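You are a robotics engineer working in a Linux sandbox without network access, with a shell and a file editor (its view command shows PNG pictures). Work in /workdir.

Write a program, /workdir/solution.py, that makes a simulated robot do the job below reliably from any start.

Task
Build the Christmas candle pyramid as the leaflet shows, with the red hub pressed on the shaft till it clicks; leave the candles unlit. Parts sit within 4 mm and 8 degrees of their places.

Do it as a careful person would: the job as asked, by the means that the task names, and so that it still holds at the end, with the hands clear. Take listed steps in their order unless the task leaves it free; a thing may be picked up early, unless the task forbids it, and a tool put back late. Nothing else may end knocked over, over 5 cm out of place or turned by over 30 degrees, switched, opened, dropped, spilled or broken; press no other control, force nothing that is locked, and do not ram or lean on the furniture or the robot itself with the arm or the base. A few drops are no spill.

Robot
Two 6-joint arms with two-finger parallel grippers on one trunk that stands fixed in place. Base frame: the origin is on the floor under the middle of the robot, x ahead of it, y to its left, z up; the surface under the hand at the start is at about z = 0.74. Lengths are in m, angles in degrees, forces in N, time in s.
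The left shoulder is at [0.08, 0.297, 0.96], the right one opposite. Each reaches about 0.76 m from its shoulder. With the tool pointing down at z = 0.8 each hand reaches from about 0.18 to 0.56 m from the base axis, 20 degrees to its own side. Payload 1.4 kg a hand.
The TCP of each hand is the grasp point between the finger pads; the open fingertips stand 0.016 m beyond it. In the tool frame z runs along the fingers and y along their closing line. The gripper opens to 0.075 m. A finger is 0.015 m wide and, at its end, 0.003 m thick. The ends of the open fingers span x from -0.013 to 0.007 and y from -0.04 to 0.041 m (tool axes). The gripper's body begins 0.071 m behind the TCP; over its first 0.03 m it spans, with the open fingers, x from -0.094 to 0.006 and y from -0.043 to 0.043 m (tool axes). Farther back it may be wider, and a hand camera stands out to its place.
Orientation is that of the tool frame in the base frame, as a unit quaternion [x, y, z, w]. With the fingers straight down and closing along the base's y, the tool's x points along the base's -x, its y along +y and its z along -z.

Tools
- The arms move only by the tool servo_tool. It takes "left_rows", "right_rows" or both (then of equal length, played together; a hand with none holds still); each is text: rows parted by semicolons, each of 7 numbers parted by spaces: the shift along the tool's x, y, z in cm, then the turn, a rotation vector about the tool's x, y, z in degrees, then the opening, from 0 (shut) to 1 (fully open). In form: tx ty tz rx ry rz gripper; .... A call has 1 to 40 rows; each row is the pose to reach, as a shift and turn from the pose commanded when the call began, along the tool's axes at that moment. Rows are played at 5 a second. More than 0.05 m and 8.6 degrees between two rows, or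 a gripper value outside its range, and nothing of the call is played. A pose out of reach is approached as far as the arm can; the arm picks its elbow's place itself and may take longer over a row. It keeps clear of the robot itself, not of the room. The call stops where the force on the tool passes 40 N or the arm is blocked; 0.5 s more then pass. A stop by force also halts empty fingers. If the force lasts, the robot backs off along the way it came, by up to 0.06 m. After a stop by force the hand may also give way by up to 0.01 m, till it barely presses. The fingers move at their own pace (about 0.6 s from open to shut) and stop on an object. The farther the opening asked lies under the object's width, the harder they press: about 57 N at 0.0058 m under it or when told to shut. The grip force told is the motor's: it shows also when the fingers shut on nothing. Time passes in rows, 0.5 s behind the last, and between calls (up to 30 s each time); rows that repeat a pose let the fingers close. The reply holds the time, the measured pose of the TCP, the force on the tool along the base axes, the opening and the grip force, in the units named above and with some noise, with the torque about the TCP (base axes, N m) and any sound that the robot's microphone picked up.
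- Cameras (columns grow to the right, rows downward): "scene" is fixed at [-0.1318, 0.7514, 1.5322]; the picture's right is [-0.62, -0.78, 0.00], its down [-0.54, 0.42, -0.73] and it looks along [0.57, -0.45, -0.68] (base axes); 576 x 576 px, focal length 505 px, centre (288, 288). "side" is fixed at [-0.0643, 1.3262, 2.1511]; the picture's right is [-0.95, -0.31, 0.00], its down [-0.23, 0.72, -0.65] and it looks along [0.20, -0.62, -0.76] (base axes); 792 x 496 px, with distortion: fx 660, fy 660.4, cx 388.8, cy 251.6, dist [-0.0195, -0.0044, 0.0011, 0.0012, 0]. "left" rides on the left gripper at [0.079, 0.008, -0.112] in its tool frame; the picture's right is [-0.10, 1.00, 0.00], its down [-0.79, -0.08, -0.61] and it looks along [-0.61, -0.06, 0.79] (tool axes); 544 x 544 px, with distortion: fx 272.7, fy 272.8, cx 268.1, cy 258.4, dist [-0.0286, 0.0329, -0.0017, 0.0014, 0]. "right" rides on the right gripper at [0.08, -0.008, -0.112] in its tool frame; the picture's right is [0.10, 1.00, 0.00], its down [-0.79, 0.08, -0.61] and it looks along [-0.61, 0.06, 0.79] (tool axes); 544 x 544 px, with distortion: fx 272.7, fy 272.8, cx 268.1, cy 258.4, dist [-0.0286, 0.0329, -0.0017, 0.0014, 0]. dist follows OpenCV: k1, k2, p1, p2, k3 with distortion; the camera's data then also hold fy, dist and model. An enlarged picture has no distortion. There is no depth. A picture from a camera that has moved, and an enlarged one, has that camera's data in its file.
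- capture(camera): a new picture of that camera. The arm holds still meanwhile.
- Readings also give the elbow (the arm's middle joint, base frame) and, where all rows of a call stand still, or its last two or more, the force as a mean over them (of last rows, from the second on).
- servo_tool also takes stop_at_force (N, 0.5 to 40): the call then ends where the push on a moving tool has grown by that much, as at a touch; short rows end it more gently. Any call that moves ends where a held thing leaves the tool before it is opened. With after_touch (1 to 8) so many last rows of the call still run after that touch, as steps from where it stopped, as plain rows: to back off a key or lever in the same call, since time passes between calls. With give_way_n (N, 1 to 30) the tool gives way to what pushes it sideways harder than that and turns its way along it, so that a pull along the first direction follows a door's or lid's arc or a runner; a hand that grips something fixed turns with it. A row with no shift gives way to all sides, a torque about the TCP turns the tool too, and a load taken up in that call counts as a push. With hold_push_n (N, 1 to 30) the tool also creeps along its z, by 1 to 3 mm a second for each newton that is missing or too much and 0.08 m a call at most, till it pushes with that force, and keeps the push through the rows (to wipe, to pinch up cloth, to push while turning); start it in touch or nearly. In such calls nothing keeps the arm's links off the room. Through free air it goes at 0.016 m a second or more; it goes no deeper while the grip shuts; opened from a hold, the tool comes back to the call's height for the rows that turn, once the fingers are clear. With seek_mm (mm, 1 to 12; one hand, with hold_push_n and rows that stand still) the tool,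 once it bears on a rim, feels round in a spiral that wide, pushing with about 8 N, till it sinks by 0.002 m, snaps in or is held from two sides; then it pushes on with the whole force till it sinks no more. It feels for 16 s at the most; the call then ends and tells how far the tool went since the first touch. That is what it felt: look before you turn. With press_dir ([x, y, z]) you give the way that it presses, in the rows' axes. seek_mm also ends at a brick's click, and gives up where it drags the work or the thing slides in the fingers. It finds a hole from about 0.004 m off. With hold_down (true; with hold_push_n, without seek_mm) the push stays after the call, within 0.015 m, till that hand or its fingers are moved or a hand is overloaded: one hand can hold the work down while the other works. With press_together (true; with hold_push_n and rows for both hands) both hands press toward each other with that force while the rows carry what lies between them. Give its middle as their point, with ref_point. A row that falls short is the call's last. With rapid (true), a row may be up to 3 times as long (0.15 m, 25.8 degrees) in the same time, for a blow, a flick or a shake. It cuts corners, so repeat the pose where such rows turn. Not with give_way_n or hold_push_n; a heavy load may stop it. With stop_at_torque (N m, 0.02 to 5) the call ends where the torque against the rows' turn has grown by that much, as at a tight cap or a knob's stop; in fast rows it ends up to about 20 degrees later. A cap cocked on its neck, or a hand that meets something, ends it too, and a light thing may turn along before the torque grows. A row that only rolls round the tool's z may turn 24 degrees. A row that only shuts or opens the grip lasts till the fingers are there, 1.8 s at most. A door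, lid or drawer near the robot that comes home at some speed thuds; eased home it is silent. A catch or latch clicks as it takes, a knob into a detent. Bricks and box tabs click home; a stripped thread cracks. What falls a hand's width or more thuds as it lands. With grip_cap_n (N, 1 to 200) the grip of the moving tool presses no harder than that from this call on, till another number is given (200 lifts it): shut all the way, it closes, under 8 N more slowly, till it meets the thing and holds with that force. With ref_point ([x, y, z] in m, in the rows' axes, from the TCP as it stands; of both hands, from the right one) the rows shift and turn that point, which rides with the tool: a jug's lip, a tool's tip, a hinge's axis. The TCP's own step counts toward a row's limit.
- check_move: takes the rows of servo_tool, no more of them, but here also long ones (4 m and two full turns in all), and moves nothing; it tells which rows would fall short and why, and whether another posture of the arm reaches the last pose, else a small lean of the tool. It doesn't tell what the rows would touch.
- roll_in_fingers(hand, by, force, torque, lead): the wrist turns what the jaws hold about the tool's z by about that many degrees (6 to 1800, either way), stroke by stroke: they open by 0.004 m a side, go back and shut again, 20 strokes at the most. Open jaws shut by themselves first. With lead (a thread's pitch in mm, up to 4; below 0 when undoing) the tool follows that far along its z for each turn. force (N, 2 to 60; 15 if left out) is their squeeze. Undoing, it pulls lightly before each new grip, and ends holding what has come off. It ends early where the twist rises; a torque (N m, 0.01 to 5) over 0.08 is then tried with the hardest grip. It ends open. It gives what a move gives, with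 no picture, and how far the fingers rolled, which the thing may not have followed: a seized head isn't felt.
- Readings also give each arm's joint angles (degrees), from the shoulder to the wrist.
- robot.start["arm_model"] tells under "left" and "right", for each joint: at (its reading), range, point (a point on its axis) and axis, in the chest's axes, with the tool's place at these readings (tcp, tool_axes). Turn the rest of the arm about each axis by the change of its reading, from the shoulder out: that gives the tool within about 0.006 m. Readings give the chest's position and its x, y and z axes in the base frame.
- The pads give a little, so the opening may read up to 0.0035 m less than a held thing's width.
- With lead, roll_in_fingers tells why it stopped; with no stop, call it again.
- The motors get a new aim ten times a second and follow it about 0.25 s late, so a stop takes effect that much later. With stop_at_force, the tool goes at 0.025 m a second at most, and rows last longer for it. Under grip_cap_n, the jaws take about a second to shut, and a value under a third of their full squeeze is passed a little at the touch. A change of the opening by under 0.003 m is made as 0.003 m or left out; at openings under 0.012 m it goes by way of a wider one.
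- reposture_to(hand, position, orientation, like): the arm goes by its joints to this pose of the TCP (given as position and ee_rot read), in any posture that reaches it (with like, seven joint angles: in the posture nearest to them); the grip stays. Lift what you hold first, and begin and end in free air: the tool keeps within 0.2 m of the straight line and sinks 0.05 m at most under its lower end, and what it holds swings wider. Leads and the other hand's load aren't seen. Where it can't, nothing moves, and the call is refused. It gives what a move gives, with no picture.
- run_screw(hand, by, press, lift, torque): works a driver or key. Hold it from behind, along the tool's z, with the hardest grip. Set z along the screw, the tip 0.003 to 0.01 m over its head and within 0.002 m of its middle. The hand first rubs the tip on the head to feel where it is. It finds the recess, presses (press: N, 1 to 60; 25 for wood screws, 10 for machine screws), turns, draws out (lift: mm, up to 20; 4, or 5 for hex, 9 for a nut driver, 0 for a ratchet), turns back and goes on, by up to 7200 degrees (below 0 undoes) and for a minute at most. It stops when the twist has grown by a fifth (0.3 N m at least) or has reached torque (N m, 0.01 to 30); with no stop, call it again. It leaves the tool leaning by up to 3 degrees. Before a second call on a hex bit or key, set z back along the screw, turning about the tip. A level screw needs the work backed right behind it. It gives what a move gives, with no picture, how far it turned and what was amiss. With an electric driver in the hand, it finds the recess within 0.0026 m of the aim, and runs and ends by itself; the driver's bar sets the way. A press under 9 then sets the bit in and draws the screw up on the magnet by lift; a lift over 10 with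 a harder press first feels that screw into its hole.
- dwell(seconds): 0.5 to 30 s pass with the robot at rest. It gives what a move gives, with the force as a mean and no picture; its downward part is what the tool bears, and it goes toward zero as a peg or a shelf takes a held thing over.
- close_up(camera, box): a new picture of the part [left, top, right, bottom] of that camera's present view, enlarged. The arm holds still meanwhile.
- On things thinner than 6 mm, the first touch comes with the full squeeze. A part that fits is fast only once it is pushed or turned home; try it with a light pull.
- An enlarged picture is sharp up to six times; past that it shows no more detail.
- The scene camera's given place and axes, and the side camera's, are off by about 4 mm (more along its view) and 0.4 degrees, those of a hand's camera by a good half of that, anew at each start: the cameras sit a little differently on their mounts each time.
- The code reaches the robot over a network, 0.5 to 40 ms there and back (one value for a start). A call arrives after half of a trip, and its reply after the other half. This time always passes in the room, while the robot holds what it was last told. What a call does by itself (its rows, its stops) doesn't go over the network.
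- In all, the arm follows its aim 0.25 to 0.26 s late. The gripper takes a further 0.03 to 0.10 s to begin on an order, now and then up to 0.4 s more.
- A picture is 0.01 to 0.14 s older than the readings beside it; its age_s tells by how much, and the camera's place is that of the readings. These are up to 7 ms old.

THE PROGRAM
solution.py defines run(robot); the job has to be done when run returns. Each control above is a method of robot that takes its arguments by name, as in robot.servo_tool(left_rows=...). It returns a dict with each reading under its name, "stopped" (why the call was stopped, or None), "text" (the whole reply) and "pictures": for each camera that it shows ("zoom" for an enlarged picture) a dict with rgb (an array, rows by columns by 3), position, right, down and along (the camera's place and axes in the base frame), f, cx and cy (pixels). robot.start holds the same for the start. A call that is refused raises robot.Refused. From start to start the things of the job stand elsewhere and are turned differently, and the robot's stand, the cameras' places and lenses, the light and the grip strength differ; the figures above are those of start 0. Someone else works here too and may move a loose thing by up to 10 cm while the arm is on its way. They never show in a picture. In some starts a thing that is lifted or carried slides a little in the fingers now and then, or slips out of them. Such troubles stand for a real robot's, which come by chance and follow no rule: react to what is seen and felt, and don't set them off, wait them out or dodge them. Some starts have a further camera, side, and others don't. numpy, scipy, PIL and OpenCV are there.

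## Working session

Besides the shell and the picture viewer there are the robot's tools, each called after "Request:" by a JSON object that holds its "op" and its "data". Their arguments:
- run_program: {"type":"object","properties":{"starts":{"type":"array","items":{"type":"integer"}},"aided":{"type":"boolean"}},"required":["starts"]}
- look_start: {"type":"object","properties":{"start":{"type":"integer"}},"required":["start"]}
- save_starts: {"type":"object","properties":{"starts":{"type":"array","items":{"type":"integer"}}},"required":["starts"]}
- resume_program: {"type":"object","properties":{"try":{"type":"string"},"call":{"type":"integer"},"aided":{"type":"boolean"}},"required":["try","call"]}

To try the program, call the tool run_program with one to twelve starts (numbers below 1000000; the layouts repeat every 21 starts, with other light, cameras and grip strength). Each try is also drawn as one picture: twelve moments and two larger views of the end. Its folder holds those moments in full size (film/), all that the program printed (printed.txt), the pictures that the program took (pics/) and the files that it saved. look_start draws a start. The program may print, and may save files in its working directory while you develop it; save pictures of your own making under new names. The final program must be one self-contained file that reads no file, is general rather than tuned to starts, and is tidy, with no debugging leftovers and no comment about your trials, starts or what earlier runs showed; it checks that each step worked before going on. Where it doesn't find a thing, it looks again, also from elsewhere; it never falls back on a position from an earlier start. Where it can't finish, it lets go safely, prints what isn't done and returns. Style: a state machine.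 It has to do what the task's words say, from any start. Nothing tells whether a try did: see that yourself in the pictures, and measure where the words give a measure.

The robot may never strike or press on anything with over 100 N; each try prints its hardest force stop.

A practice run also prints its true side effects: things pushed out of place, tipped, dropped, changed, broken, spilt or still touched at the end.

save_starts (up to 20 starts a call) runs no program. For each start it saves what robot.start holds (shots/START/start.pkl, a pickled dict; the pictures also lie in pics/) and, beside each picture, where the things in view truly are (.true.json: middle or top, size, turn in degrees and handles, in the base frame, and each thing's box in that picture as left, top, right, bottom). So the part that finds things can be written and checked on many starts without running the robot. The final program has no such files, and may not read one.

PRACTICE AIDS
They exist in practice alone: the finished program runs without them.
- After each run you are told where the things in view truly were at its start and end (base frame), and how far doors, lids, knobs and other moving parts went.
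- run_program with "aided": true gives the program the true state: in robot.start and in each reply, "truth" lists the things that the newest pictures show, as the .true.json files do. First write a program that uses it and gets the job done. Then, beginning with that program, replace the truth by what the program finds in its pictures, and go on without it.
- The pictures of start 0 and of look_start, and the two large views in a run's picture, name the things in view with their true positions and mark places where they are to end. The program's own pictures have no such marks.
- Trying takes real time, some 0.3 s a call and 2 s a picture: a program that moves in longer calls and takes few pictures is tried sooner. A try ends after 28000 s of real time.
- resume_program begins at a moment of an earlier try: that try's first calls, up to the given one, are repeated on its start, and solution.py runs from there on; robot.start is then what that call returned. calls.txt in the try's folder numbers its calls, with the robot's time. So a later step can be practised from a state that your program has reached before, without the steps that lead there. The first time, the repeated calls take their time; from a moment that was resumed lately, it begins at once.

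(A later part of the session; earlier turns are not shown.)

```bash
cd /workdir && cat src/k_job.py dev/hook.py dev/rec.py dev/d.sh dev/ed.py
```

```text
# ---------------------------------------------------------------------------------------------
# The job as a state machine. Each state is a method that returns the next state.
# ---------------------------------------------------------------------------------------------

Step = collections.namedtuple('Step', 'name seats pivot')


class Job:
    def __init__(self, robot):
        self.robot, self.world = robot, World(robot)
        self.hands = Hands(self.world)
        self.base, self.turntable, self.cross, self.hub = (self.world.named(name)[0] for name in ('base', 'turntable', 'cross', 'hub'))
        base, turntable = self.base, self.turntable

        def seats(carrier, radius, angles, z, depth):
            return [Seat(carrier, pose(polar(radius * MM, angle * DEG, z * MM), rz(angle * DEG)), depth * MM) for angle in angles]

        self.steps = [Step('turntable', seats(base, 0, [0], 6, 12), None),
                      Step('snowman', seats(turntable, 35, [180], 16, 7), turntable),
                      Step('tree', seats(turntable, 35, [60, -60], 16, 7), turntable),
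                      Step('pillar', seats(base, 73.5, [45, -45, 135, -135], 8, 10), None),
                      Step('cross', seats(base, 0, [0], 134, 11), None),
                      Step('candle', seats(base, 85, [0, 90, -90, 180], 6, 12), base),
                      Step('hub', seats(turntable, 0, [30], 164, 16), turntable),
                      Step('paddle', seats(self.hub, 19, range(0, 360, 60), 6, 13), turntable)]
        self.step = self.route = self.trouble = self.motion = None
        self.troubles = 0

    def run(self, state=None):
        state = state or self.survey
        while state:
            log('==', state.__name__, 'call', self.robot.n)
            try:
                state = state()
            except (Blocked, Lost, self.robot.Refused) as trouble:
                log('!! trouble', repr(trouble), trouble.args[0].kind.name if isinstance(trouble, Lost) else '')
                self.trouble, self.troubles = trouble, self.troubles + 1
                state = self.recover if self.troubles < MOST_TROUBLES else None

    def free_seats(self, step):
        return [seat for seat in step.seats if not any(part.seat is seat for part in self.world.parts)]

    # ----- finding the parts

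    def survey(self):
        world, views = self.world, []
        left, right = world.arms
        if not world.things:
            right.glide(right.stand @ pose((0.27, -0.22, 1.02), tool_axes(0, 0)), 30 * MM)
        for arm in world.arms:
            if arm.gain is None:
                if arm is right:
                    right.anchor = left.stand @ pose(right.root)
                    right.moved_to(right.reading)
                world.find_tray(arm)
            views += world.tour(arm, STATIONS[arm.side], 0.35)
        for _ in range(3):
            if len(world.things) < len(world.parts):
                world.find(views, *WHOLE_KIT)
        if len(world.things) < len(world.parts):
            raise NoWay('some parts are not in sight')
        return self.choose

    # ----- the leaflet's steps

    def choose(self):
        """Takes up the first step that isn't done."""
        if len(self.world.things) < len(self.world.parts):
            return self.survey
        self.step = next((step for step in self.steps if self.free_seats(step)), None)
        if self.step is None:
            return self.finish
        if self.step.name != 'turntable' and not any(pillar.seat for pillar in self.world.named('pillar')):
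            shift = self.base_shift()
            if norm(shift) > 9 * MM:
                self.motion = self.base, 0.0, shift
                return self.steer
        return self.plan

    def base_shift(self):
        return np.zeros(3)

    def router(self, tight=False):
        world, step = self.world, self.step
        things = [thing for thing in world.named(step.name) if not thing.seat]
        things = [thing for thing in things if world.holder(thing)] or [thing for thing in things if not buried(world, thing)] or things
        seats = self.free_seats(step)
        if step.name in ('pillar', 'tree'):
            farthest = max(seat.T[0, 3] for seat in seats)
            seats = [seat for seat in seats if seat.T[0, 3] > farthest - 40 * MM]
        return Router(world, things, seats, step.pivot or self.base, tight)

    def plan(self):
        t0 = time.time()  # dev
        span = 90 if self.step.pivot is self.base else 180
        turns = [turn * DEG for turn in range(15 - span, span, 15) if turn and self.step.pivot and not (self.step.name == 'hub' and abs(turn) > 30)]
        route = self.router().best(turns)
        if route.score < 2 * MM and not any(arm.held for arm in self.world.arms):
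            route = max(route, self.router(tight=True).best(turns), key=SCORE)
        self.route = route
        log('   route', self.step.name, '%.1f' % (route.score * 1000), [(g.arm.side, round(math.acos(-g.G[2, 2]) / DEG), np.round(apply(g.G, (-.003, 0, .006)) * 1000)) for g in route.grips], 'turn %.0f' % (route.turn / DEG), '%.1fs' % (time.time() - t0))
        if not route.score:
            raise NoWay('no grip brings the %s to its place' % self.step.name)
        if route.turn:
            self.motion = self.step.pivot, route.turn, np.zeros(3)
            return self.steer
        return self.take if not self.world.holder(route.thing) else self.hand_over if route.grips else self.put

    def steer(self):
        """Turns the rotor or the base, or shifts the base, stroke by stroke."""
        carrier, turn, shift = self.motion
        if carrier is self.base:
            handles = [self.cross if turn else self.turntable]
        else:
            handles = self.world.riders(self.hub) if self.hub.seat else [self.turntable]
        handle, grip, share = stroke(self.world, handles, carrier, turn, shift)
        if not grip:
            raise NoWay('the %s cannot be moved' % carrier.kind.name)
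        log('   stroke', carrier.kind.name, handle.kind.name, grip.arm.side, 'lean %.0f' % (math.acos(-grip.G[2, 2]) / DEG), 'z %.0f' % (grip.G[2, 3] * 1000), '%.0f' % (turn / DEG), shift * 1000, 'share %.2f' % share, '%.1f' % (grip.score * 1000))
        before = carrier.T
        self.hands.steer(handle, carrier, grip, turn * share, shift * share)
        moved = gap(before, carrier.T)
        log('   moved', moved[:3] * 1000, moved[3:] / DEG)
        self.motion = carrier, turn and turn - moved[5], shift * (1 - share)
        return self.steer if abs(self.motion[1]) > 8 * DEG or share < 1 and np.any(shift) else self.choose

    def take(self):
        self.hands.take(self.route.thing, self.route.grips[0])
        return self.plan

    def hand_over(self):
        self.hands.hand_over(self.route.thing, self.route.grips[1], self.route.posture)
        return self.plan

    def put(self):
        thing, guides = self.route.thing, []
        arm = self.world.holder(thing)
        score, seat, T = self.router().seating(0.0)
        log('   put', arm.side, 'lean %.0f' % (math.acos(-T[2, 2]) / DEG), seat.T[:3, 3] * 1000, '%.1f' % (score * 1000))
        if thing is self.cross:
            shaft = inv(self.turntable.T) @ pose(self.turntable.T[:3, 3], seat.T[:3, :3])
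            guides = [Seat(self.turntable, pose(EZ * z * MM, shaft[:3, :3]), 8 * MM, 5.5 * MM) for z in (172, 156)]
        self.hands.put(arm, guides + [seat], T)
        return self.choose

    # ----- troubles

    def recover(self):
        return None

    def finish(self):
        for arm in self.world.arms:
            self.world.park(arm)


MOST_TROUBLES = 30


def run(robot):
    Job(robot).run()
# ---- dev hooks
import pickle as _pk
_n=[0]
def _state(w):
    ps=w.parts
    return dict(things=[(t.kind.name if t.known else '?',t.T,ps.index(t.parent) if t.parent in ps else ([a.hand for a in w.arms].index(t.parent)-2 if t.parent else None)) for t in ps],
                arms=[dict(T=a.hand.T,cam=a.camera.local,width=a.width,stand=a.stand,state=a.state,cmd=a.aim(),read=a.reading,force=a.force,gain=a.gain) for a in w.arms])
def overlay(view,frames,solids=None,scale=1,fit=None,size=None):
    if size: scale=size/view.rgb.shape[1]
    im=cv2.resize(view.rgb,None,fx=scale,fy=scale,interpolation=cv2.INTER_CUBIC if scale>=1 else cv2.INTER_AREA)
    for o,sup in zip(fit.outlines,np.split(getattr(fit,'marks',np.zeros(0)),np.cumsum([len(o) for o in fit.outlines])[:-1])):
        if o.view is view:
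            px=view.distorted(view.pixels(o.points())[0])*scale
            for p,s in zip(px,sup): cv2.circle(im,tuple(np.int32((p-.5)*16)),10,(0,255,0) if s>.25 else (255,0,255),-1,cv2.LINE_AA,4)
    return im
_fit=World.fit
def _fit2(self,arms,views,loose,reaches):
    before=_state(self); dbt=[a.doubt() for a in arms]; h0=[a.hand.T for a in arms]; l0={t:t.local for t in loose}; cov={self.parts.index(t):t.covariance+c for t,c in loose.items()}
    f=_fit(self,arms,views,loose,reaches); _n[0]+=1
    u=np.r_[[MM]*3,[DEG]*3]; fm=lambda g:' '.join('%5.1f'%v for v in g/u)
    log('     look %d tray %.2f/%d'%(_n[0],*f.support(self.tray)),' '.join('| %s %s m%.0f'%(a.side[0],fm(gap(h,a.hand.T)),gap(h,a.hand.T)@np.linalg.solve(d,gap(h,a.hand.T))) for a,h,d in zip(arms,h0,dbt)))
    for t in loose: log('       %-9s %.2f/%-3d %s | sd %s'%(t.kind.name,*f.support(t),fm(gap(l0[t],t.local)),fm(np.sqrt(np.diag(f.spread(t))))))
    arms[0].robot.note('fit',id=_n[0],sides=[a.side for a in arms],pics=[(v.pic,v.side) for v in views],before=before,after=_state(self),loose=cov,reaches=reaches,doubt=dbt)
    cv2.imwrite('look%03d.jpg'%_n[0],np.hstack([overlay(v,None,fit=f) for v in views])[:,:,::-1],[1,80])
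    return f
World.fit=_fit2
_snap=Arm.snap
def _snap2(self,*a):
    v=_snap(self,*a); v.pic=self.robot.k; v.side=self.side; return v
Arm.snap=_snap2
_logf=open('dev.txt','w')
def log(*a):
    print(*a,file=_logf); _logf.flush()
np.set_printoptions(precision=2,suppress=True,linewidth=190)
_ARM='droop anchor state covariance command reading play mount lens grip gain due width'.split()
def checkpoint(job):
    w=job.world; ps=w.parts; S=[s for st in job.steps for s in st.seats]; fr=ps+[a.hand for a in w.arms]
    return dict(parts=[dict(local=t.local,covariance=t.covariance,known=t.known,facing=t.facing,parent=fr.index(t.parent) if t.parent else None,seat=S.index(t.seat) if t.seat else None) for t in ps],
        arms=[dict({k:({q:v for q,v in a.lens.items() if q!='rgb'} if k=='lens' else getattr(a,k,None)) for k in _ARM},cam=a.camera.local,held=ps.index(a.held) if a.held else None) for a in w.arms],
        job={k:v for k,v in vars(job).items() if isinstance(v,(bool,int,float,np.ndarray)) and k!='troubles'},n=job.robot.n)
def restore(job,c,reply=None):
    w=job.world; ps=w.parts; S=[s for st in job.steps for s in st.seats]; fr=ps+[a.hand for a in w.arms]
    for t,d in zip(ps,c['parts']):
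        vars(t).update(d); t.parent=None if d['parent'] is None else fr[d['parent']]; t.seat=None if d['seat'] is None else S[d['seat']]
    for a,d in zip(w.arms,c['arms']):
        for k in _ARM: setattr(a,k,d.get(k,getattr(a,k,None)))
        a.lens=dict(a.lens,rgb=np.zeros((544,544,3),np.uint8)); a.camera.local=d['cam']; a.stalk.local=pose(d['cam'][:3,3]); a.held=None if d['held'] is None else ps[d['held']]
        a.moved_to(a.reading)
        for finger,sign in zip(a.fingers,(1,-1)): finger.local=pose((0,sign*a.width/2,0))
    vars(job).update(c['job'])
_choose=Job.choose
def choose(self):
    _pk.dump(checkpoint(self),open('ck%04d.pkl'%self.robot.n,'wb'))
    st=next((s for s in self.steps if self.free_seats(s)),None)
    if st and st.name==STOP_AT: return None
    return _choose(self)
Job.choose=choose
STOP_AT=None; RESUME=None
def run(robot):
    robot=Rec(robot)
    if RESUME:
        import base64; c=_pk.loads(base64.b64decode(RESUME)); robot.start=dict(robot.start,pictures=c['pictures']); robot.n=c['n']
    job=Job(robot)
    if RESUME: restore(job,c)
    try: job.run(job.choose if RESUME else None)
    finally: _pk.dump(checkpoint(job),open('end.pkl','wb'))
    print('seated',sum(t.seat is not None for t in job.world.parts),'troubles',job.troubles,'calls',robot.n)
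import pickle as _pk
class Rec:
    """dev: wraps the robot, logs every call"""
    def __init__(s,robot):
        s._r=robot; s.start=robot.start; s.Refused=robot.Refused; s.n=0; s.k=0
        s._f=open('log.pkl','wb'); s._put('start',{},robot.start,0)
    def _put(s,name,kw,r,dt):
        o={k:v for k,v in r.items() if k!='pictures'}
        o['pictures']={c:{k:v for k,v in p.items() if k!='rgb'} for c,p in r['pictures'].items()}
        if r['pictures'] and name!='start': s.k+=1
        _pk.dump(dict(name=name,kw=kw,r=o,pic=s.k,n=s.n,dt=dt),s._f); s._f.flush()
    def note(s,tag,**kw):
        _pk.dump(dict(name='note',tag=tag,kw=kw,n=s.n,pic=s.k),s._f); s._f.flush()
    def __getattr__(s,name):
        def f(**kw):
            t=time.time(); r=getattr(s._r,name)(**kw); s.n+=1
            s._put(name,kw,r,time.time()-t); return r
        return f
#!/bin/bash
# d.sh RUN [from-line-pattern]: the log without the looks
grep -v '^     ' /workdir/runs/$1*/dev.txt | cut -c1-${W:-150}
def sub(f,a,b):
    f='/workdir/'+f; s=open(f).read(); assert s.count(a)==1,(f,a,s.count(a)); open(f,'w').write(s.replace(a,b))
def between(f,a,b,new):
    f='/workdir/'+f; s=open(f).read(); i=s.index(a); j=s.index(b,i) if b else len(s); open(f,'w').write(s[:i]+new+s[j:])
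A,B,C,Dd,E,F,G,H,I,J,K=('src/'+n+'.py' for n in 'a_geo b_shape c_parts d_see e_find f_arm g_plan h_world i_grips j_hands k_job'.split())
```

```bash
cd /workdir; for s in 15 20 12; do echo "--- $s"; dev/d.sh 029_start$s | grep -v found | tail -32; done
```

```text
--- 15
/workdir/runs/029_start15
kit -528.0859543932926 -114.80237652696592
   miss [-0.19  0.94 -8.6 ]
   miss [ 1.36 -0.14 -7.59]
   miss [ 1.66  1.99 -1.49] [-2.6   0.3  10.68]
   miss [ 1.83  0.27 -1.81] [ 0.38 -1.52 11.3 ] width 0.0101
   BASE turned [ 9.07  1.18 -0.11] 17.947907192832957 hand [-26.22  92.27  29.32] 10.1 [6.27 0.75 3.86]
   slip [-0.97  0.22  0.44 -0.04 -2.51  0.73]
   BASE turned [14.5  4.1 -0.1] 36.287818864784605 hand [-47.88  79.07  29.16] 10.0 [5.68 0.36 2.06]
   slip [-1.37  0.03  0.26  0.26 -4.56  1.12]
   BASE turned [15.21  6.02 -0.1 ] 55.02766956417781 hand [-67.8   56.88  29.04] 10.0 [-3.22  4.21  3.67]
   slip [-1.37 -0.14  0.14  1.24 -5.83  1.14]
   BASE end [15.22  6.14 -0.1 ] 55.04271416123417 hand [-71.25  58.1   66.92] 22.0 [ 3.4  -2.02 -1.37]
--- 20
/workdir/runs/029_start20
kit -570.7878524000365 -154.96409905944844
   miss [  0.05   1.09 -10.29]
   miss [ 0.7  -0.21 -8.29]
   miss [ 1.64 -1.41 -2.39] [-7.2   0.11  9.93]
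   miss [ 1.96  0.13 -2.57] [ 0.4  -0.38 11.5 ] width 0.0098
   BASE turned [ 8.87  3.2  -0.16] 17.449827761508505 hand [-26.1   94.33  29.6 ] 10.1 [3.55 1.45 3.23]
   slip [-1.36 -0.03 -0.02  0.02 -2.76  1.18]
   BASE turned [15.25  6.61 -0.15] 36.27291912370627 hand [-47.48  81.36  29.42] 10.1 [6.75 1.61 2.46]
   slip [-1.67 -0.07 -0.21  0.23 -5.07  1.33]
   BASE turned [18.49 11.47 -0.15] 55.5062284464353 hand [-65.34  61.43  29.11] 10.1 [-0.39  3.39  3.1 ]
   slip [-1.61 -0.07 -0.51  0.38 -6.41  1.18]
   BASE end [18.13 11.7  -0.15] 55.55201285440499 hand [-67.15  61.91  67.64] 22.1 [ 1.73 -0.57 -1.58]
--- 12
/workdir/runs/029_start12
kit -512.8707899121388 -165.9423932780558
   route candle 13.0 [('left', 24, array([-0., -0., 56.]))] turn 0 10.9s
   grasp miss [0.46 0.7  0.33]
   width 12.6 14.0
   route candle 13.0 [] turn 0 0.0s
   put left lean 24 [ 0.24 84.78  6.  ] 13.0
   eyes 2 [array([ 0.65, -0.04, -0.76]), array([-0.23,  0.81, -0.54])] 0.2758939047845049
   at [  3.34  -2.41 -16.52] [-0.16  0.24  0.  ] short [ 1.78 -1.75  1.17] [-4.37  1.05 -1.34]
   at [ 0.31  0.19 -6.58] [0.09 0.19 0.  ] short [ 0.28 -0.11 -1.63] [-0.21 -0.1   1.  ]
   at [0.74 0.14 5.37] [ 0.04 -0.31 -0.  ] short [0.69 0.17 0.71] [ 4.99 -1.15 -0.05]
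   at [ 0.68 -0.12 11.8 ] [ 0.03 -0.04 -0.  ] short [ 1.49 -0.32  0.15] [-2.76 -0.39  4.77]
   final [ 0.29 -0.11 -0.23] [ 0.17  0.19 -0.  ] at [-0.29 85.11  6.23]
```

```bash
cd /workdir && for s in 0 17; do echo "--- $s"; W=230 dev/d.sh 029_start$s | grep -v found | awk '/route cross/{f=1} f' ; done; echo --- 2;  dev/d.sh 029_start2 | tail -22
```

```text
--- 0
   route cross 12.5 [('left', 24, array([-1.,  0., 23.]))] turn 0 0.3s
== take call 264
   grasp miss [-1.26 -0.94  1.32]
   width 27.400000000000002 27.400000000000002
== plan call 276
   route cross 13.0 [] turn 0 0.0s
== put call 276
   put left lean 24 [  0.32  -0.21 133.83] 13.0
   eyes 2 [array([ 0.72, -0.18, -0.67]), array([-0.21,  0.81, -0.54])] 0.27624615744216163
   at [ -1.26  -0.31 -15.54] [-0.55  0.18 -0.35] short [ 0.2  -0.15  0.54] [-6.46  1.02 -2.31]
   at [ 1.13  0.16 -1.86] [ 0.04 -0.5  -0.15] short [ 0.83 -0.13  2.76] [ 6.27 -1.92  1.21]
   at [-0.83 -1.09  2.07] [ 0.14 -0.17 -0.23] short [-0.65 -0.87  0.07] [1.49 0.1  0.43]
   at [ 2.21 -0.91  9.73] [-0.18 -0.48 -0.16] short [2.   0.05 2.9 ] [ 3.89 -0.31  0.67]
   at [ 0.27 -0.68 -5.57] [-0.15 -0.05  0.07] short [0.36 0.13 0.7 ] [ 1.68 -0.21  1.13]
   at [-0.19  0.59  2.96] [ 0.01  0.04 -0.11] short [-0.14  0.13  0.49] [-1.69  0.01 -0.83]
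   at [ 1.29 -0.17 -6.36] [-0.11 -0.29  0.1 ] short [ 0.85 -0.62 -0.53] [0.05 0.9  2.7 ]
   at [ 1.11 -0.36  6.95] [-0.21 -0.38 -0.12] short [ 0.87 -0.64  2.63] [ 7.19 -2.32  0.23]
   at [-0.87  0.34 12.23] [ 0.18  0.06 -0.88] short [0.05 0.6  2.19] [-1.84  0.1   2.17]
   final [-0.39 -0.15  1.25] [ 0.02  0.03 -0.32] at [  0.4    0.15 132.75]
== choose call 321
== plan call 321
   route hub 5.1 [('right', 135, array([-0., -1.,  9.])), ('left', 18, array([ 0., -0., 31.]))] turn 0 0.5s
== take call 321
   grasp miss [ 0.68 -0.91  0.53]
   width 56.800000000000004 57.4
== plan call 333
   route hub 13.0 [('right', 136, array([-1., -1.,  9.])), ('left', 18, array([ 0.,  0., 31.]))] turn 0 0.2s
== hand_over call 333
!! trouble Lost(<<run_path>.Thing object at 0x7f360080c7d0>) hub
== recover call 339
--- 17
   route cross 12.5 [('right', 30, array([-1., -1., 23.]))] turn 0 0.5s
== take call 276
   grasp miss [-0.43  0.17  3.21]
   grasp miss [-0.13 -0.98  1.1 ]
   width 26.5 27.400000000000002
== plan call 291
   route cross 13.0 [] turn 0 0.0s
== put call 291
   put right lean 30 [  0.28  -0.15 133.88] 13.0
   eyes 2 [array([ 0.65,  0.45, -0.61]), array([ 0.02, -0.74, -0.67])] 0.2782197906152078
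   at [  1.32  -0.84 -18.57] [ 0.19 -0.04  0.34] short [ 1.57  0.95 -2.08] [-7.01 -7.32 -4.52]
   at [ 0.33  1.64 -4.35] [ 0.23 -0.25  0.09] short [ 1.32 -0.23  0.17] [-4.35 -3.31 -2.67]
   at [-0.03  0.57  5.11] [ 0.13 -0.34 -0.14] short [0.66 0.04 1.73] [6.24 6.52 2.7 ]
   at [ 0.17  1.41 -3.53] [ 0.38 -0.37 -0.09] short [1.07 0.36 1.66] [5.85 4.42 2.1 ]
   at [-0.1   0.22  4.26] [ 0.4  -0.16 -0.2 ] short [ 0.56 -0.11  1.83] [7.54 6.72 2.82]
   at [ 0.65 -0.05 -4.33] [ 0.06 -0.18 -0.13] short [1.03 0.43 2.17] [6.57 5.32 0.91]
   at [-0.52 -0.72 -0.06] [-0.06  0.22 -0.04] short [-0.05 -0.51 -0.53] [-5.86 -4.62 -1.8 ]
   at [ 3.99  2.07 10.31] [ 1.82 -0.95 -2.64] short [3.65 1.5  4.11] [-4.96 -4.31 -1.48]
   final [ 3.41  1.8  -1.84] [ 0.54 -0.46 -0.03] at [ -3.42  -1.79 135.84]
== choose call 332
== plan call 332
   route hub 5.4 [('right', 30, array([-0.,  1., 11.]))] turn 0 0.2s
== take call 332
   grasp miss [-0.91 -3.04 -0.86]
   grasp miss [-0.7  -2.99 -1.6 ]
   grasp miss [-0.79 -1.9  -0.55]
   grasp miss [-0.93 -2.07 -0.23]
   width 56.2 57.4
== plan call 353
   route hub 9.7 [] turn 0 0.0s
== put call 353
   put right lean 29 [  0.28  -0.38 169.46] 9.7
   eyes 2 [array([ 0.08, -0.09, -0.99]), array([ 0.83, -0.48, -0.28])] 0.27449931337793076
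   at [  3.72   0.97 -12.12] [ 3.56  0.79 -0.83] short [1.88 3.7  1.98] [-8.36 -4.42 -1.65]
   at [1.32 0.75 0.63] [ 0.51 -0.4  -0.17] short [0.31 2.7  4.84] [9.85 4.03 1.88]
   at [-0.78  0.93  1.45] [ 0.68 -0.27 -0.24] short [0.27 2.32 0.67] [4.58 2.02 0.88]
   at [ 0.35  4.   -3.91] [ 0.39 -0.09  0.24] short [-0.13  3.05  3.16] [6.67 3.73 1.02]
   at [ 0.37  2.09 -8.5 ] [0.34 0.17 0.05] short [ 0.4   2.66 -0.18] [-8.05 -4.33 -2.05]
   at [ 3.06  0.11 -1.33] [-2.01  0.42 -0.01] short [ 0.69  0.19 -3.74] [4.52 1.62 3.98]
   at [ 0.45 -0.71 -7.22] [ 1.   -0.3  -0.54] short [ 1.1   2.62 -0.95] [-8.93 -4.34 -3.06]
   at [-0.42  0.35  2.56] [ 0.76 -0.3  -0.06] short [-0.12  2.93 -1.35] [-5.86 -3.03 -1.71]
   at [-0.04  0.24 10.94] [ 0.09  0.23 -0.12] short [-1.23  2.09 -0.23] [-6.06 -2.13 -1.61]
   at [-0.06  0.15 10.95] [ 0.1   0.23 -0.12] short [-1.24  2.09 -0.23] [-6.06 -2.13 -1.61]
   push 2 {'stopped': None, 'time_s': 366.3, "right joints allow a turn about the tool's z of": [0.0, -30.0]} defl [-0.05  0.54  0.09  1.05 -1.42  0.09] force [-5.65 -3.23  3.4 ]
   at [-0.42 -0.33 12.47] [-0.62  0.15  0.04] short [-0.41  0.88  0.71] [-5.65 -3.23  3.4 ]
   push 5 {'stopped': None, 'time_s': 367.9, "right joints allow a turn about the tool's z of": [0.0, -30.0]} defl [-0.08  0.88  0.36  2.48 -4.68  0.2 ] force [-4.64 -1.53  8.22]
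!! trouble Lost(<<run_path>.Thing object at 0x7f5ba508fa10>) turntable
== recover call 404
--- 2
/workdir/runs/029_start20/dev.txt:   found hub 0.95 [-138.92 -347.9     2.67] tilt 0 yaw 21
/workdir/runs/029_start20/dev.txt:   found cross 0.91 [  44.63 -191.75   -0.21] tilt 0 yaw -0
/workdir/runs/029_start20/dev.txt:   found turntable 0.95 [  44.81 -318.98    0.65] tilt 0 yaw -0
/workdir/runs/029_start20/dev.txt:   found snowman 0.82 [-142.72  118.55   14.27] tilt 93 yaw 173
/workdir/runs/029_start20/dev.txt:   found paddle 0.95 [-140.23  320.44    8.09] tilt 2 yaw -0
/workdir/runs/029_start20/dev.txt:   found paddle 0.93 [-140.42  245.77    7.8 ] tilt 2 yaw -0
/workdir/runs/029_start20/dev.txt:   found paddle 0.89 [-182.5   338.82    1.47] tilt 18 yaw -120
/workdir/runs/029_start20/dev.txt:   found paddle 0.93 [-140.48  170.54    7.53] tilt 1 yaw -0
/workdir/runs/029_start20/dev.txt:   found paddle 0.84 [ -4.52 170.64   7.04] tilt 2 yaw -0
/workdir/runs/029_start20/dev.txt:   found paddle 0.88 [ -4.9  320.39   7.63] tilt 2 yaw -0
/workdir/runs/029_start20/dev.txt:kit -570.7878524000365 -154.96409905944844
/workdir/runs/029_start20/dev.txt:   miss [  0.05   1.09 -10.29]
/workdir/runs/029_start20/dev.txt:   miss [ 0.7  -0.21 -8.29]
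/workdir/runs/029_start20/dev.txt:   miss [ 1.64 -1.41 -2.39] [-7.2   0.11  9.93]
/workdir/runs/029_start20/dev.txt:   miss [ 1.96  0.13 -2.57] [ 0.4  -0.38 11.5 ] width 0.0098
/workdir/runs/029_start20/dev.txt:   BASE turned [ 8.87  3.2  -0.16] 17.449827761508505 hand [-26.1   94.33  29.6 ] 10.1 [3.55 1.45 3.23]
/workdir/runs/029_start20/dev.txt:   slip [-1.36 -0.03 -0.02  0.02 -2.76  1.18]
/workdir/runs/029_start20/dev.txt:   BASE turned [15.25  6.61 -0.15] 36.27291912370627 hand [-47.48  81.36  29.42] 10.1 [6.75 1.61 2.46]
/workdir/runs/029_start20/dev.txt:   slip [-1.67 -0.07 -0.21  0.23 -5.07  1.33]
/workdir/runs/029_start20/dev.txt:   BASE turned [18.49 11.47 -0.15] 55.5062284464353 hand [-65.34  61.43  29.11] 10.1 [-0.39  3.39  3.1 ]
/workdir/runs/029_start20/dev.txt:   slip [-1.61 -0.07 -0.51  0.38 -6.41  1.18]
/workdir/runs/029_start20/dev.txt:   BASE end [18.13 11.7  -0.15] 55.55201285440499 hand [-67.15  61.91  67.64] 22.1 [ 1.73 -0.57 -1.58]
```

```bash
cd /workdir && sed -i 's#grep -v .^     . /workdir/runs/\$1\*/dev.txt#grep -v "^     " /workdir/runs/$1/dev.txt#' dev/d.sh && cat dev/d.sh && dev/d.sh 029_start2 | tail -12; tail -22 runs/029_start2/dev.txt | cut -c1-150; echo; tail -32 runs/029_start17/dev.txt | cut -c1-170; echo; tail -12 runs/029_start0/dev.txt | cut -c1-150; cat dev/lk.py
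```

```text
#!/bin/bash
# d.sh RUN [from-line-pattern]: the log without the looks
grep -v "^     " /workdir/runs/$1/dev.txt | cut -c1-${W:-150}
   at [ 0.74  1.31 -3.91] [ 0.15 -0.12 -0.  ] short [ 1.47 -0.1   0.82] [1.28 2.76 1.31]
   at [-0.44 -0.43  2.63] [-0.22  0.05  0.  ] short [ 0.21 -0.21 -0.56] [-1.74 -0.74  0.78]
   at [ 0.16  0.24 10.34] [-0.15  0.01  0.  ] short [1.7  0.56 1.74] [0.36 0.7  4.3 ]
   final [0.07 0.27 0.41] [-0.23  0.08  0.  ] at [-52.04  51.71   7.59]
== choose call 244
== plan call 244
   route cross 12.4 [('right', 42, array([-2., -1., 23.]))] turn 0 0.3s
== take call 244
   grasp miss [ 1.25 -0.18 -0.2 ]
   width 26.0 27.400000000000002
!! trouble Blocked('stopped in row 6 (right hand): the held thing left the tool; the commanded pose is now the measured one') 
== recover call 254
       base      0.91/552   0.1   0.0   0.0   0.0  -0.0   0.1 | sd   0.2   0.2   0.0   0.0   0.0   0.1
   at [-0.44 -0.43  2.63] [-0.22  0.05  0.  ] short [ 0.21 -0.21 -0.56] [-1.74 -0.74  0.78]
     look 58 tray 0.82/491 | r   0.9   0.3   0.9   0.1  -0.1   0.0 m2 | l   0.1   0.1  -0.0  -0.0   0.0  -0.0 m0
       pillar    0.92/449  -0.1  -0.0   0.1   0.0   0.0  -0.0 | sd   0.3   0.2   0.4   1.3   0.3   1.8
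       base      0.94/551   0.0   0.1   0.0   0.0  -0.0  -0.1 | sd   0.2   0.2   0.0   0.0   0.0   0.1
   at [ 0.16  0.24 10.34] [-0.15  0.01  0.  ] short [1.7  0.56 1.74] [0.36 0.7  4.3 ]
     look 59 tray 0.85/1025 | r  -0.4  -0.1  -0.5  -0.1   0.1   0.0 m1 | l  -0.2  -0.2  -0.2  -0.0   0.1   0.0 m3
       pillar    0.89/522  -0.4  -0.6  -0.5  -0.0   0.0   0.0 | sd   0.2   0.3   0.2   0.2   0.2   3.4
       base      0.91/750  -0.3   0.1  -0.0   0.0  -0.0  -0.0 | sd   0.1   0.2   0.0   0.0   0.0   0.1
   final [0.07 0.27 0.41] [-0.23  0.08  0.  ] at [-52.04  51.71   7.59]
== choose call 244
== plan call 244
   route cross 12.4 [('right', 42, array([-2., -1., 23.]))] turn 0 0.3s
== take call 244
     look 60 tray 0.82/142 | r  -2.5  -0.3  -2.1  -0.1   0.4   0.1 m6
       cross     0.91/364  -0.3  -0.4   0.0   0.3  -0.2   0.2 | sd   0.6   0.9   0.4   0.2   0.2   0.3
     look 61 tray 0.99/75 | r  -0.6  -0.1  -0.4  -0.0   0.1   0.0 m0
       cross     0.86/326   0.4   0.0  -0.0  -0.1  -0.0  -0.0 | sd   0.6   0.7   0.2   0.2   0.1   0.3
   grasp miss [ 1.25 -0.18 -0.2 ]
   width 26.0 27.400000000000002
!! trouble Blocked('stopped in row 6 (right hand): the held thing left the tool; the commanded pose is now the measured one') 
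== recover call 254

       turntable 0.81/88   -0.0   0.1   0.0   0.6  -0.4  -0.5 | sd   0.3   0.2   0.3   0.3   0.5   4.7
       base      0.94/332  -0.1  -0.2   0.0   0.0  -0.0   0.0 | sd   0.2   0.2   0.0   0.0   0.0   0.1
   at [ 0.45 -0.71 -7.22] [ 1.   -0.3  -0.54] short [ 1.1   2.62 -0.95] [-8.93 -4.34 -3.06]
     look 94 tray 0.91/282 | r   1.5  -0.5   0.4  -0.0   0.1  -0.1 m2 | l   0.1   0.1   0.0   0.0  -0.0   0.0 m0
       hub       0.63/572  -0.0  -0.0   0.0  -0.0   0.1  -0.0 | sd   0.2   0.2   0.3   0.4   0.6   0.4
       turntable 0.81/69    0.0   0.0  -0.0   0.4  -0.2   0.0 | sd   0.3   0.2   0.3   0.3   0.5   4.9
       base      0.96/359   0.1   0.1   0.0   0.0   0.0   0.0 | sd   0.2   0.2   0.0   0.0   0.0   0.1
   at [-0.42  0.35  2.56] [ 0.76 -0.3  -0.06] short [-0.12  2.93 -1.35] [-5.86 -3.03 -1.71]
     look 95 tray 0.90/281 | r  -0.3   1.0   0.8   0.1   0.1   0.1 m4 | l   0.0  -0.1  -0.0  -0.0   0.0  -0.0 m0
       hub       0.68/576   0.0   0.0  -0.0  -0.0  -0.1  -0.0 | sd   0.2   0.2   0.3   0.4   0.6   0.4
       turntable 0.78/45    0.0  -0.0  -0.0  -0.1   0.1  -0.0 | sd   0.3   0.2   0.4   0.4   0.6   5.0
       base      0.97/379  -0.0  -0.1   0.0   0.0   0.0  -0.1 | sd   0.2   0.2   0.0   0.0   0.0   0.1
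   at [-0.04  0.24 10.94] [ 0.09  0.23 -0.12] short [-1.23  2.09 -0.23] [-6.06 -2.13 -1.61]
     look 96 tray 0.90/279 | r   0.1   0.1   0.0  -0.0   0.0   0.0 m0 | l   0.0  -0.0  -0.0   0.0   0.0  -0.0 m0
       hub       0.66/576   0.0   0.0  -0.0  -0.0   0.0  -0.0 | sd   0.2   0.2   0.3   0.4   0.5   0.4
       turntable 0.78/45    0.0  -0.0  -0.0   0.0   0.0  -0.0 | sd   0.3   0.2   0.4   0.4   0.7   5.1
       base      0.96/371  -0.0   0.0   0.0   0.0   0.0   0.0 | sd   0.1   0.2   0.0   0.0   0.0   0.1
   at [-0.06  0.15 10.95] [ 0.1   0.23 -0.12] short [-1.24  2.09 -0.23] [-6.06 -2.13 -1.61]
   push 2 {'stopped': None, 'time_s': 366.3, "right joints allow a turn about the tool's z of": [0.0, -30.0]} defl [-0.05  0.54  0.09  1.05 -1.42  0.09] force [-5.65 -3.2
     look 97 tray 0.91/287 | r   0.1   1.2   1.8   0.2   0.0   0.1 m3 | l   0.0  -0.0   0.0   0.0  -0.0  -0.0 m0
       hub       0.65/575  -0.0  -0.0   0.0  -0.0  -0.0  -0.0 | sd   0.2   0.2   0.3   0.4   0.6   0.5
       turntable 0.74/39    0.0  -0.0  -0.0  -0.1   0.1   0.0 | sd   0.3   0.2   0.4   0.5   0.8   5.5
       base      0.96/387   0.1   0.1  -0.0   0.0   0.0   0.0 | sd   0.2   0.2   0.0   0.0   0.0   0.1
   at [-0.42 -0.33 12.47] [-0.62  0.15  0.04] short [-0.41  0.88  0.71] [-5.65 -3.23  3.4 ]
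      shaft [ 0.99 -0.47 57.29] base [-0.08 -0.22 -0.11] in hand [-9.47  0.07 16.37] [ 0.52 -0.01 -0.85]
   push 5 {'stopped': None, 'time_s': 367.9, "right joints allow a turn about the tool's z of": [0.0, -30.0]} defl [-0.08  0.88  0.36  2.48 -4.68  0.2 ] force [-4.64 -1.5
     look 98 tray 0.90/298 | r   1.2   1.1   3.8   0.8  -0.0  -0.1 m3 | l   0.0  -0.0  -0.0   0.0  -0.0  -0.0 m0
       hub       0.65/574  -0.0   0.0   0.0  -0.0   0.0  -0.0 | sd   0.2   0.2   0.3   0.5   0.6   0.5
       turntable 0.00/6    -0.0  -0.0  -0.0   0.3  -0.2  -0.1 | sd   0.4   0.4   0.4   0.6   1.0   5.9
       base      0.95/387   0.0   0.0   0.0   0.0   0.0  -0.0 | sd   0.2   0.2   0.0   0.0   0.0   0.1
!! trouble Lost(<<run_path>.Thing object at 0x7f5ba508fa10>) turntable
== recover call 404

   width 56.800000000000004 57.4
     look 80 tray 0.81/241 | r   0.0  -0.0  -0.8  -0.1   0.2   0.0 m5
       hub       0.71/249  -1.3   0.2   1.1  -0.1   1.3  -0.0 | sd   0.5   0.2   0.4   1.5   2.2   1.5
== plan call 333
   route hub 13.0 [('right', 136, array([-1., -1.,  9.])), ('left', 18, array([ 0.,  0., 31.]))] turn 0 0.2s
== hand_over call 333
     look 81 tray 0.70/162 | r   0.2  -1.4  -0.5  -0.3   0.5  -0.3 m12
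       hub       0.50/251  -0.4   0.2   0.7   0.1   1.0   0.3 | sd   0.5   0.3   0.4   1.9   2.5   2.0
     look 82 tray 0.00/0 | l  -0.7   0.3  -0.9   0.1   0.1  -0.0 m0
       hub       0.26/356  -0.6  -0.1  -0.0  -0.5   8.4  -0.3 | sd   1.1   0.5   1.2   1.5   1.1   1.6
!! trouble Lost(<<run_path>.Thing object at 0x7f360080c7d0>) hub
== recover call 339
import sys,cv2,glob,numpy as np
run=glob.glob(f'/workdir/runs/{sys.argv[1]}*')[0] if sys.argv[1][0].isdigit() else sys.argv[1]; size=int(sys.argv[2]); cols=int(sys.argv[3]); ims=[]
for a in sys.argv[4:]:
    if a[0]=='p':
        ims.append(cv2.imread(glob.glob(f'{run}/pics/{int(a[1:]):03d}_*.png')[0])); continue
    k,*w=a.split('.'); im=cv2.imread(f'{run}/look{int(k):03d}.jpg'); n=im.shape[1]//im.shape[0]
    for i in (map(int,w) if w else range(n)):
        t=im[:,i*im.shape[0]:(i+1)*im.shape[0]].copy(); cv2.putText(t,f'{k}.{i}',(4,20),0,.7,(0,255,255),2); ims.append(t)
ims=[cv2.resize(i,(size,size),interpolation=cv2.INTER_AREA) for i in ims]; ims+=[ims[0]*0]*(-len(ims)%cols)
cv2.imwrite('/workdir/tmp/a.png',np.vstack([np.hstack(ims[k:k+cols]) for k in range(0,len(ims),cols)]))
```

```bash
cd /workdir && rm -f tmp/a.png && python3 dev/lk.py 029_start17 480 3 97 98 && cp tmp/a.png tmp/b.png && python3 dev/lk.py 029_start0 480 3 80 81 82 && cat src/d_see.py | sed -n 1,310p
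```

```text
# ---------------------------------------------------------------------------------------------
# Seeing: frames with uncertain poses are fitted so that their shapes' edges lie on the pictures'.
# ---------------------------------------------------------------------------------------------

def spread(shift, turn):
    """A pose's covariance from its deviations in millimetres and degrees, for all axes or each."""
    return np.diag(np.concatenate([np.ones(3) * shift * MM, np.ones(3) * turn * DEG]) ** 2 + 1e-12)


class Frame:
    """A pose within a parent frame, perhaps with a shape."""

    def __init__(self, local, parent=None, shape=None):
        self.local, self.parent, self.shape = np.array(local), parent, shape

    @property
    def T(self):
        return self.local if self.parent is None else self.parent.T @ self.local

    @property
    def middle(self):
        return apply(self.T, self.shape.centre)

    def chain(self):
        return [self] + (self.parent.chain() if self.parent else [])

    def attach(self, parent):
        self.local = self.T if parent is None else inv(parent.T) @ self.T
        self.parent = parent


def camera_pose(picture):
    u, _, v = np.linalg.svd(np.column_stack([picture['right'], picture['down'], picture['along']]))
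    return pose(picture['position'], u @ v)


def log_colour(rgb):
    """Brightness, warmth (red over blue) and hue (purple over green), all as logarithms."""
    return np.log(rgb + np.float32(8)) @ np.float32([(1 / 3, 1, 1), (1 / 3, 0, -2), (1 / 3, -1, 1)])


GREY = 140
CONTRAST = np.float32((1, 1.4, 1.4))
COLOUR_RANGES = np.float32([
    [(2.8, 0.4, 0.04), (5.5, 1.3, 0.42)],        # TEAK
    [(3.4, 0.3, -0.22), (5.6, 1.08, 0.0)],       # PINE
    [(2.8, 0.75, 0.75), (5.2, 2.2, 2.2)],        # RED
    [(2.6, -0.25, -1.6), (4.7, 0.15, -0.7)],     # GREEN
    [(4.2, 0.04, -0.05), (6.0, 0.18, 0.05)],     # WHITE
    [(1.0, 0.0, -0.1), (4.5, 0.2, 0.12)],        # BLACK
    [(1.0, -0.25, -0.12), (5.5, 0.04, 0.06)],    # TRAY
    [(1.0, -1.0, -1.0), (3.9, 2.2, 2.2)],        # HOLE
    [(4.0, 0.0, -0.65), (6.0, 1.3, 0.05)],       # BRASS
    [(3.5, 0.8, -0.25), (5.4, 2.0, 0.35)]])      # ORANGE


def resemblance(logs, stuff, softness=(0.4, 0.14, 0.1)):
    """How well balanced colours suit a stuff, from 0 to 1."""
    ranges = COLOUR_RANGES[stuff]
    excess = np.maximum(np.maximum(ranges[..., 0, :] - logs, logs - ranges[..., 1, :]), 0)
    return 1 / (1 + excess ** 2 @ np.float32(softness) ** -2)


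class View:
    """A picture and the frame of its camera. Pixels here are those of a lens without distortion.
    The gain, once it is known, makes the tray a neutral GREY."""

    def __init__(self, picture, camera, gain=None):
        self.camera, self.gain, self.blinds = camera, gain, []
        self.rgb = np.asarray(picture['rgb'], np.uint8)
        self.size = vec(*self.rgb.shape[1::-1])
        self.focal = vec(picture['f'], picture.get('fy', picture['f']))
        self.middle = vec(picture['cx'], picture['cy'])
        self.dist = picture.get('dist')
        self.levels = [self.rgb]

    def keep(self, blinds):
        """Fixes the camera where it is now, with the solids that are in its way and may move on."""
        self.camera, self.blinds = Frame(self.camera.T), [Frame(solid.T, None, solid.shape) for solid in blinds]
        return self

    def shows(self, points, solids=()):
        shown = self.inside(self.pixels(points)[0], 5)
        for solid in [*self.blinds, *solids]:
            back, margin = inv(solid.T), 2 * MM if solid in self.blinds else -0.2 * MM
            shown[shown] = ~solid.shape.hides(apply(back, self.camera.T[:3, 3]), apply(back, points[shown]), margin)
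        return shown

    def pixels(self, points):
        seen = apply(inv(self.camera.T), points)
        depth = np.maximum(seen[..., 2], 1e-3)
        return seen[..., :2] / depth[..., None] * self.focal + self.middle, depth

    def rays(self, pixels):
        flat = (pixels - self.middle) / self.focal
        return unit(np.concatenate([flat, np.ones(flat.shape[:-1] + (1,))], -1) @ self.camera.T[:3, :3].T)

    def on_level(self, pixels, z):
        rays, eye = self.rays(pixels), self.camera.T[:3, 3]
        return eye + rays * ((z - eye[2]) / np.minimum(rays[..., 2:], -1e-3))

    def inside(self, pixels, border=0):
        return ((pixels > border) & (pixels < self.size - border)).all(-1)

    def distorted(self, pixels):
        if self.dist is None:
            return pixels
        k1, k2, p1, p2, k3 = self.dist
        x, y = np.moveaxis(np.clip((pixels - self.middle) / self.focal, -2, 2), -1, 0)
        r2 = x * x + y * y
        scale = 1 + r2 * (k1 + r2 * (k2 + r2 * k3))
        return np.stack([x * scale + 2 * p1 * x * y + p2 * (r2 + 2 * x * x),
                         y * scale + 2 * p2 * x * y + p1 * (r2 + 2 * y * y)], -1) * self.focal + self.middle

    def sample(self, pixels, level=0):
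        """Colours at a two-dimensional array of pixels, blurred by halving the picture level times."""
        while len(self.levels) <= level:
            self.levels.append(cv2.pyrDown(self.levels[-1]))
        where = ((self.distorted(pixels) - 0.5) / 2 ** level).astype(np.float32)
        colours = cv2.remap(self.levels[level], where, None, cv2.INTER_LINEAR, borderMode=cv2.BORDER_REPLICATE)
        return np.float32(colours) if self.gain is None else colours * self.gain

    def balance(self, tray):
        """Sets the gain from the brighter of the greyish pixels on the tray's top."""
        self.gain = None
        pixels = self.pixels(apply(tray.T, tray.shape.skin[np.abs(tray.shape.skin[:, 2]) < 0.1 * MM]))[0]
        colours = self.sample(pixels[self.inside(pixels, 5)][None])[0]
        logs = log_colour(colours)
        self.gain = GREY / np.median(colours[(norm(logs[:, 1:]) < 0.4) & (logs[:, 0] > np.percentile(logs[:, 0], 40))], 0)
        return self.gain


class Outline:
    """The points of some frames' edges that show in a view."""

    def __init__(self, view, frames, solids, spacing=5.0, most=150):
        self.view = view
        eye = view.camera.T[:3, 3]
        found = []
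        for k, frame in enumerate(frames):
            T = frame.T
            local, tangent, own, other, lottery = frame.shape.outline(apply(inv(T), eye))
            point = apply(T, local)
            pixel, depth = view.pixels(point)
            step = view.pixels(point + tangent @ T[:3, :3].T * frame.shape.spacing * MM)[0] - pixel
            chance = np.where(view.inside(pixel, 5) & (depth > 0.03), norm(step) / spacing, 0)
            limit = most * (3 if frame.shape.radius > 0.1 else 1.5)
            keep = lottery < chance * min(1, limit / max(chance.sum(), 1))
            found.append((local[keep], point[keep], unit(step[keep]), own[keep], other[keep], np.full(keep.sum(), k)))
        local, point, tangent, own, other, owner = (np.concatenate(column) for column in zip(*found))
        shown = np.ones(len(point), bool)
        for solid in [*solids, *view.blinds]:
            back = inv(solid.T)
            mine = owner == (frames.index(solid) if solid in frames else -1)
            for group, margin in ((mine, -0.25 * MM), (~mine, getattr(solid, 'blur', 0.6 * MM))):
                i = np.flatnonzero(group & shown)
                if len(i):
                    shown[i] = ~solid.shape.hides(apply(back, eye), apply(back, point[i]), margin)
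        self.frames = frames
        self.local, self.tangent, self.own, self.other, self.owner = (
            column[shown] for column in (local, tangent, own, other, owner))
        self.normal = self.tangent[:, ::-1] * (-1, 1)
        self.pixel, self.depth = view.pixels(point[shown])

    def __len__(self):
        return len(self.owner)

    def points(self):
        poses = np.array([frame.T for frame in self.frames])[self.owner]
        return np.einsum('pij,pj->pi', poses[:, :3, :3], self.local) + poses[:, :3, 3]

    def linearise(self, free):
        """How far each point has moved along its normal, and how that changes with the free frames."""
        view, points = self.view, self.points()
        pixel, depth = view.pixels(points)
        scaled = self.normal * view.focal
        slope = np.column_stack([scaled, -(self.normal * (pixel - view.middle)).sum(1)]) / depth[:, None]
        slope = slope @ view.camera.T[:3, :3].T
        jacobian = np.zeros((len(points), 6 * len(free)))
        chains, watcher = [frame.chain() for frame in self.frames], view.camera.chain()
        for k, frame in enumerate(free):
            sign = (np.array([frame in chain for chain in chains], int) - (frame in watcher))[self.owner]
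            i = np.flatnonzero(sign)
            if len(i):
                axes = frame.parent.T[:3, :3] if frame.parent else np.eye(3)
                push = slope[i] * sign[i, None]
                jacobian[i, 6 * k:6 * k + 3] = push @ axes
                jacobian[i, 6 * k + 3:6 * k + 6] = np.cross(points[i] - frame.T[:3, 3], push) @ axes
        return ((pixel - self.pixel) * self.normal).sum(1), jacobian

    def measure(self, reach):
        """Finds the three likeliest edges within reach pixels across each point."""
        level = int(np.clip(math.ceil(math.log2(max(reach, 1) / 14)), 0, 3))
        self.reach, self.stride = reach, 2 ** level
        stride = self.stride
        half = math.ceil(reach / stride) + 3
        line = self.pixel[:, None] + np.arange(-half, half + 1)[:, None] * stride * self.normal[:, None]
        before, middle, after = (self.view.sample(line + k * stride * self.tangent[:, None], level)
                                 for k in (-1.5, 0, 1.5))
        colour = (before + middle + after) / 3
        slope = norm(colour[:, 2:] - colour[:, :-2])
        sideways = norm(after - before)[:, 2:-2] * (2 / 3)
        left, peak, right = slope[:, :-2], slope[:, 1:-1], slope[:, 2:]
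        logs = log_colour(colour)
        inner, outer = logs[:, :-4], logs[:, 4:]
        contrast = norm((outer - inner) * CONTRAST)
        score = contrast ** 2 / (contrast ** 2 + 0.15 ** 2) * peak ** 2 / (peak ** 2 + 4 * sideways ** 2 + 25)
        own, other = self.own[:, None], self.other[:, None]
        score *= np.where(own == HOLE, np.clip((outer[..., 0] - inner[..., 0]) / 0.2, 0.1, 1), 1)
        if self.view.gain is not None:
            beyond = resemblance(outer, np.where(other < 0, own, other))
            score *= np.where(own == HOLE, 1, resemblance(inner, own)) * np.where(other >= 0, beyond, 1 - 0.35 * beyond * (own != TRAY))
        score *= (peak > left) & (peak >= right) & self.view.inside(line[:, 2:-2], 2 * stride)
        offset = np.arange(2 - half, half - 1) + (right - left) / np.maximum(2 * (2 * peak - left - right), 1e-6)
        best = np.argsort(-score, 1)[:, :3]
        self.score = np.take_along_axis(score, best, 1)
        self.offset = np.where(self.score > 0, np.take_along_axis(offset, best, 1), 0) * stride


class Fit:
    """Moves the free frames (a dict of each to its covariance) to match the views, pass by pass.
    Each pass looks for edges within its reach, in millimetres."""

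    def __init__(self, views, frames, solids, free, reaches=(4, 1.5), most=150):
        self.free, self.rng = list(free), np.random.default_rng(0)
        priors = [frame.local.copy() for frame in self.free]
        self.information = np.zeros((6 * len(free),) * 2)
        for k, frame in enumerate(self.free):
            self.information[6 * k:6 * k + 6, 6 * k:6 * k + 6] = np.linalg.inv(free[frame])
        self.covariance = np.linalg.inv(self.information)
        for reach in reaches:
            self.outlines = [o for o in (Outline(view, frames, solids, most=most) for view in views) if len(o)]
            if not self.outlines:
                break
            for o in self.outlines:
                o.measure(max(3.0, reach * MM * o.view.focal[0] / np.median(o.depth)))
            self.gather(frames)
            for shares in ((0.5, 0.35, 0.25, 0.18), (0.12, 0.12)):
                moved, jacobian = (np.concatenate(c) for c in zip(*(o.linearise(self.free) for o in self.outlines)))
                wish = np.concatenate([gap(frame.local, prior) for frame, prior in zip(self.free, priors)])
                miss, step = self.offset - moved[:, None], np.zeros(len(wish))
                if reach > 2 and len(shares) > 2:
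                    for k in range(0, len(wish), 6):
                        step[k:k + 6] = self.explore(jacobian[:, k:k + 6], miss - (jacobian @ step)[:, None],
                                                     self.information[k:k + 6, k:k + 6], wish[k:k + 6])
                    shares = shares[2:]
                steps, stiffness = self.descend(step[None], slice(None), jacobian, miss, self.information, wish, shares)
                self.covariance = np.linalg.inv(stiffness[0])
                for frame, step in zip(self.free, steps.reshape(-1, 6)):
                    frame.local = nudged(frame.local, step)
            miss = (miss - (jacobian @ steps[0])[:, None]) / np.maximum(1.2 * self.stride, reach / 4 * self.scale)[:, None]
            self.marks = (self.score * np.exp(-0.5 * miss ** 2)).max(1)
        self.frames = frames

    def gather(self, frames):
        """Pools the outlines' measurements. The errors of a shape don't average out over its points."""
        self.offset, self.score, self.owner = (np.concatenate([getattr(o, name) for o in self.outlines])
                                               for name in ('offset', 'score', 'owner'))
        self.reach, self.stride = (np.concatenate([np.full(len(o), getattr(o, name)) for o in self.outlines])
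                                   for name in ('reach', 'stride'))
        self.scale = np.concatenate([o.view.focal[0] * MM / o.depth for o in self.outlines])
        worth = np.array([40 if frame.shape.radius > 0.1 else 20 for frame in frames])
        self.crowd = np.maximum(np.bincount(self.owner, minlength=len(frames)) / worth, 1)[self.owner]

    def likelihood(self, rows, miss, share):
        width = np.maximum(0.8 * self.stride[rows], self.reach[rows] * share)
        return self.score[rows] * np.exp(-0.5 * (miss / width[:, None]) ** 2), width

    def descend(self, steps, rows, jacobian, miss, information, wish, shares):
        """Improves several steps at once, trusting the edges within ever smaller shares of the reach."""
        for share in shares:
            belief, width = self.likelihood(rows, miss - (steps @ jacobian.T)[..., None], share)
            noise = (1.5 * width) ** 2 + (0.3 * self.scale[rows]) ** 2 * self.crowd[rows]
            belief /= (belief.sum(-1, keepdims=True) + 0.08) * noise[:, None]
            stiffness = information + (jacobian.T * belief.sum(-1)[:, None]) @ jacobian
            pull = information @ wish + (belief * miss).sum(-1) @ jacobian
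            steps = np.linalg.solve(stiffness, pull[..., None])[..., 0]
        return steps, stiffness

    def explore(self, jacobian, miss, information, wish, count=40):
        """The best step for one frame, among those that begin with a few edges drawn by lot."""
        rows = np.flatnonzero(jacobian.any(1) & (self.score[:, 0] > 0.15))
        if len(rows) < 8:
            return np.zeros(6)
        rows = rows[::1 + len(rows) // 300]
        jacobian, miss, score = jacobian[rows], miss[rows], self.score[rows]
        point, which = np.divmod(self.rng.choice(score.size, (count, 5), p=score.ravel() / score.sum()), 3)
        slopes = jacobian[point] / self.stride[rows][point, None] / 2
        pull = information @ wish + np.einsum('hpd,hp->hd', slopes, miss[point, which] / self.stride[rows][point] / 2)
        steps = np.linalg.solve(information + np.swapaxes(slopes, 1, 2) @ slopes, pull[..., None])[..., 0]
        steps[0] = self.descend(np.zeros((1, 6)), rows, jacobian, miss, information, wish, (0.5, 0.35))[0]
        steps = self.descend(steps, rows, jacobian, miss, information, wish, (0.25, 0.18, 0.12))[0]
        belief = self.likelihood(rows, miss - (steps @ jacobian.T)[..., None], 0.1)[0].sum(-1)
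        strain = np.einsum('hi,ij,hj->h', steps - wish, information, steps - wish)
        return steps[(np.log(belief + 0.08).sum(1) * min(1, 80 / len(rows)) - 6 * np.log1p(strain / 12)).argmax()]

    def support(self, frame=None):
        """The share of the frame's visible edge points that found an edge, and their number."""
        if not self.outlines:
            return 0.0, 0
        marks = self.marks if frame is None else self.marks[self.owner == self.frames.index(frame)]
        return (marks > 0.25).sum() / max(len(marks), 1), len(marks)

    def spread(self, frame):
        k = 6 * self.free.index(frame)
        return self.covariance[k:k + 6, k:k + 6]
```

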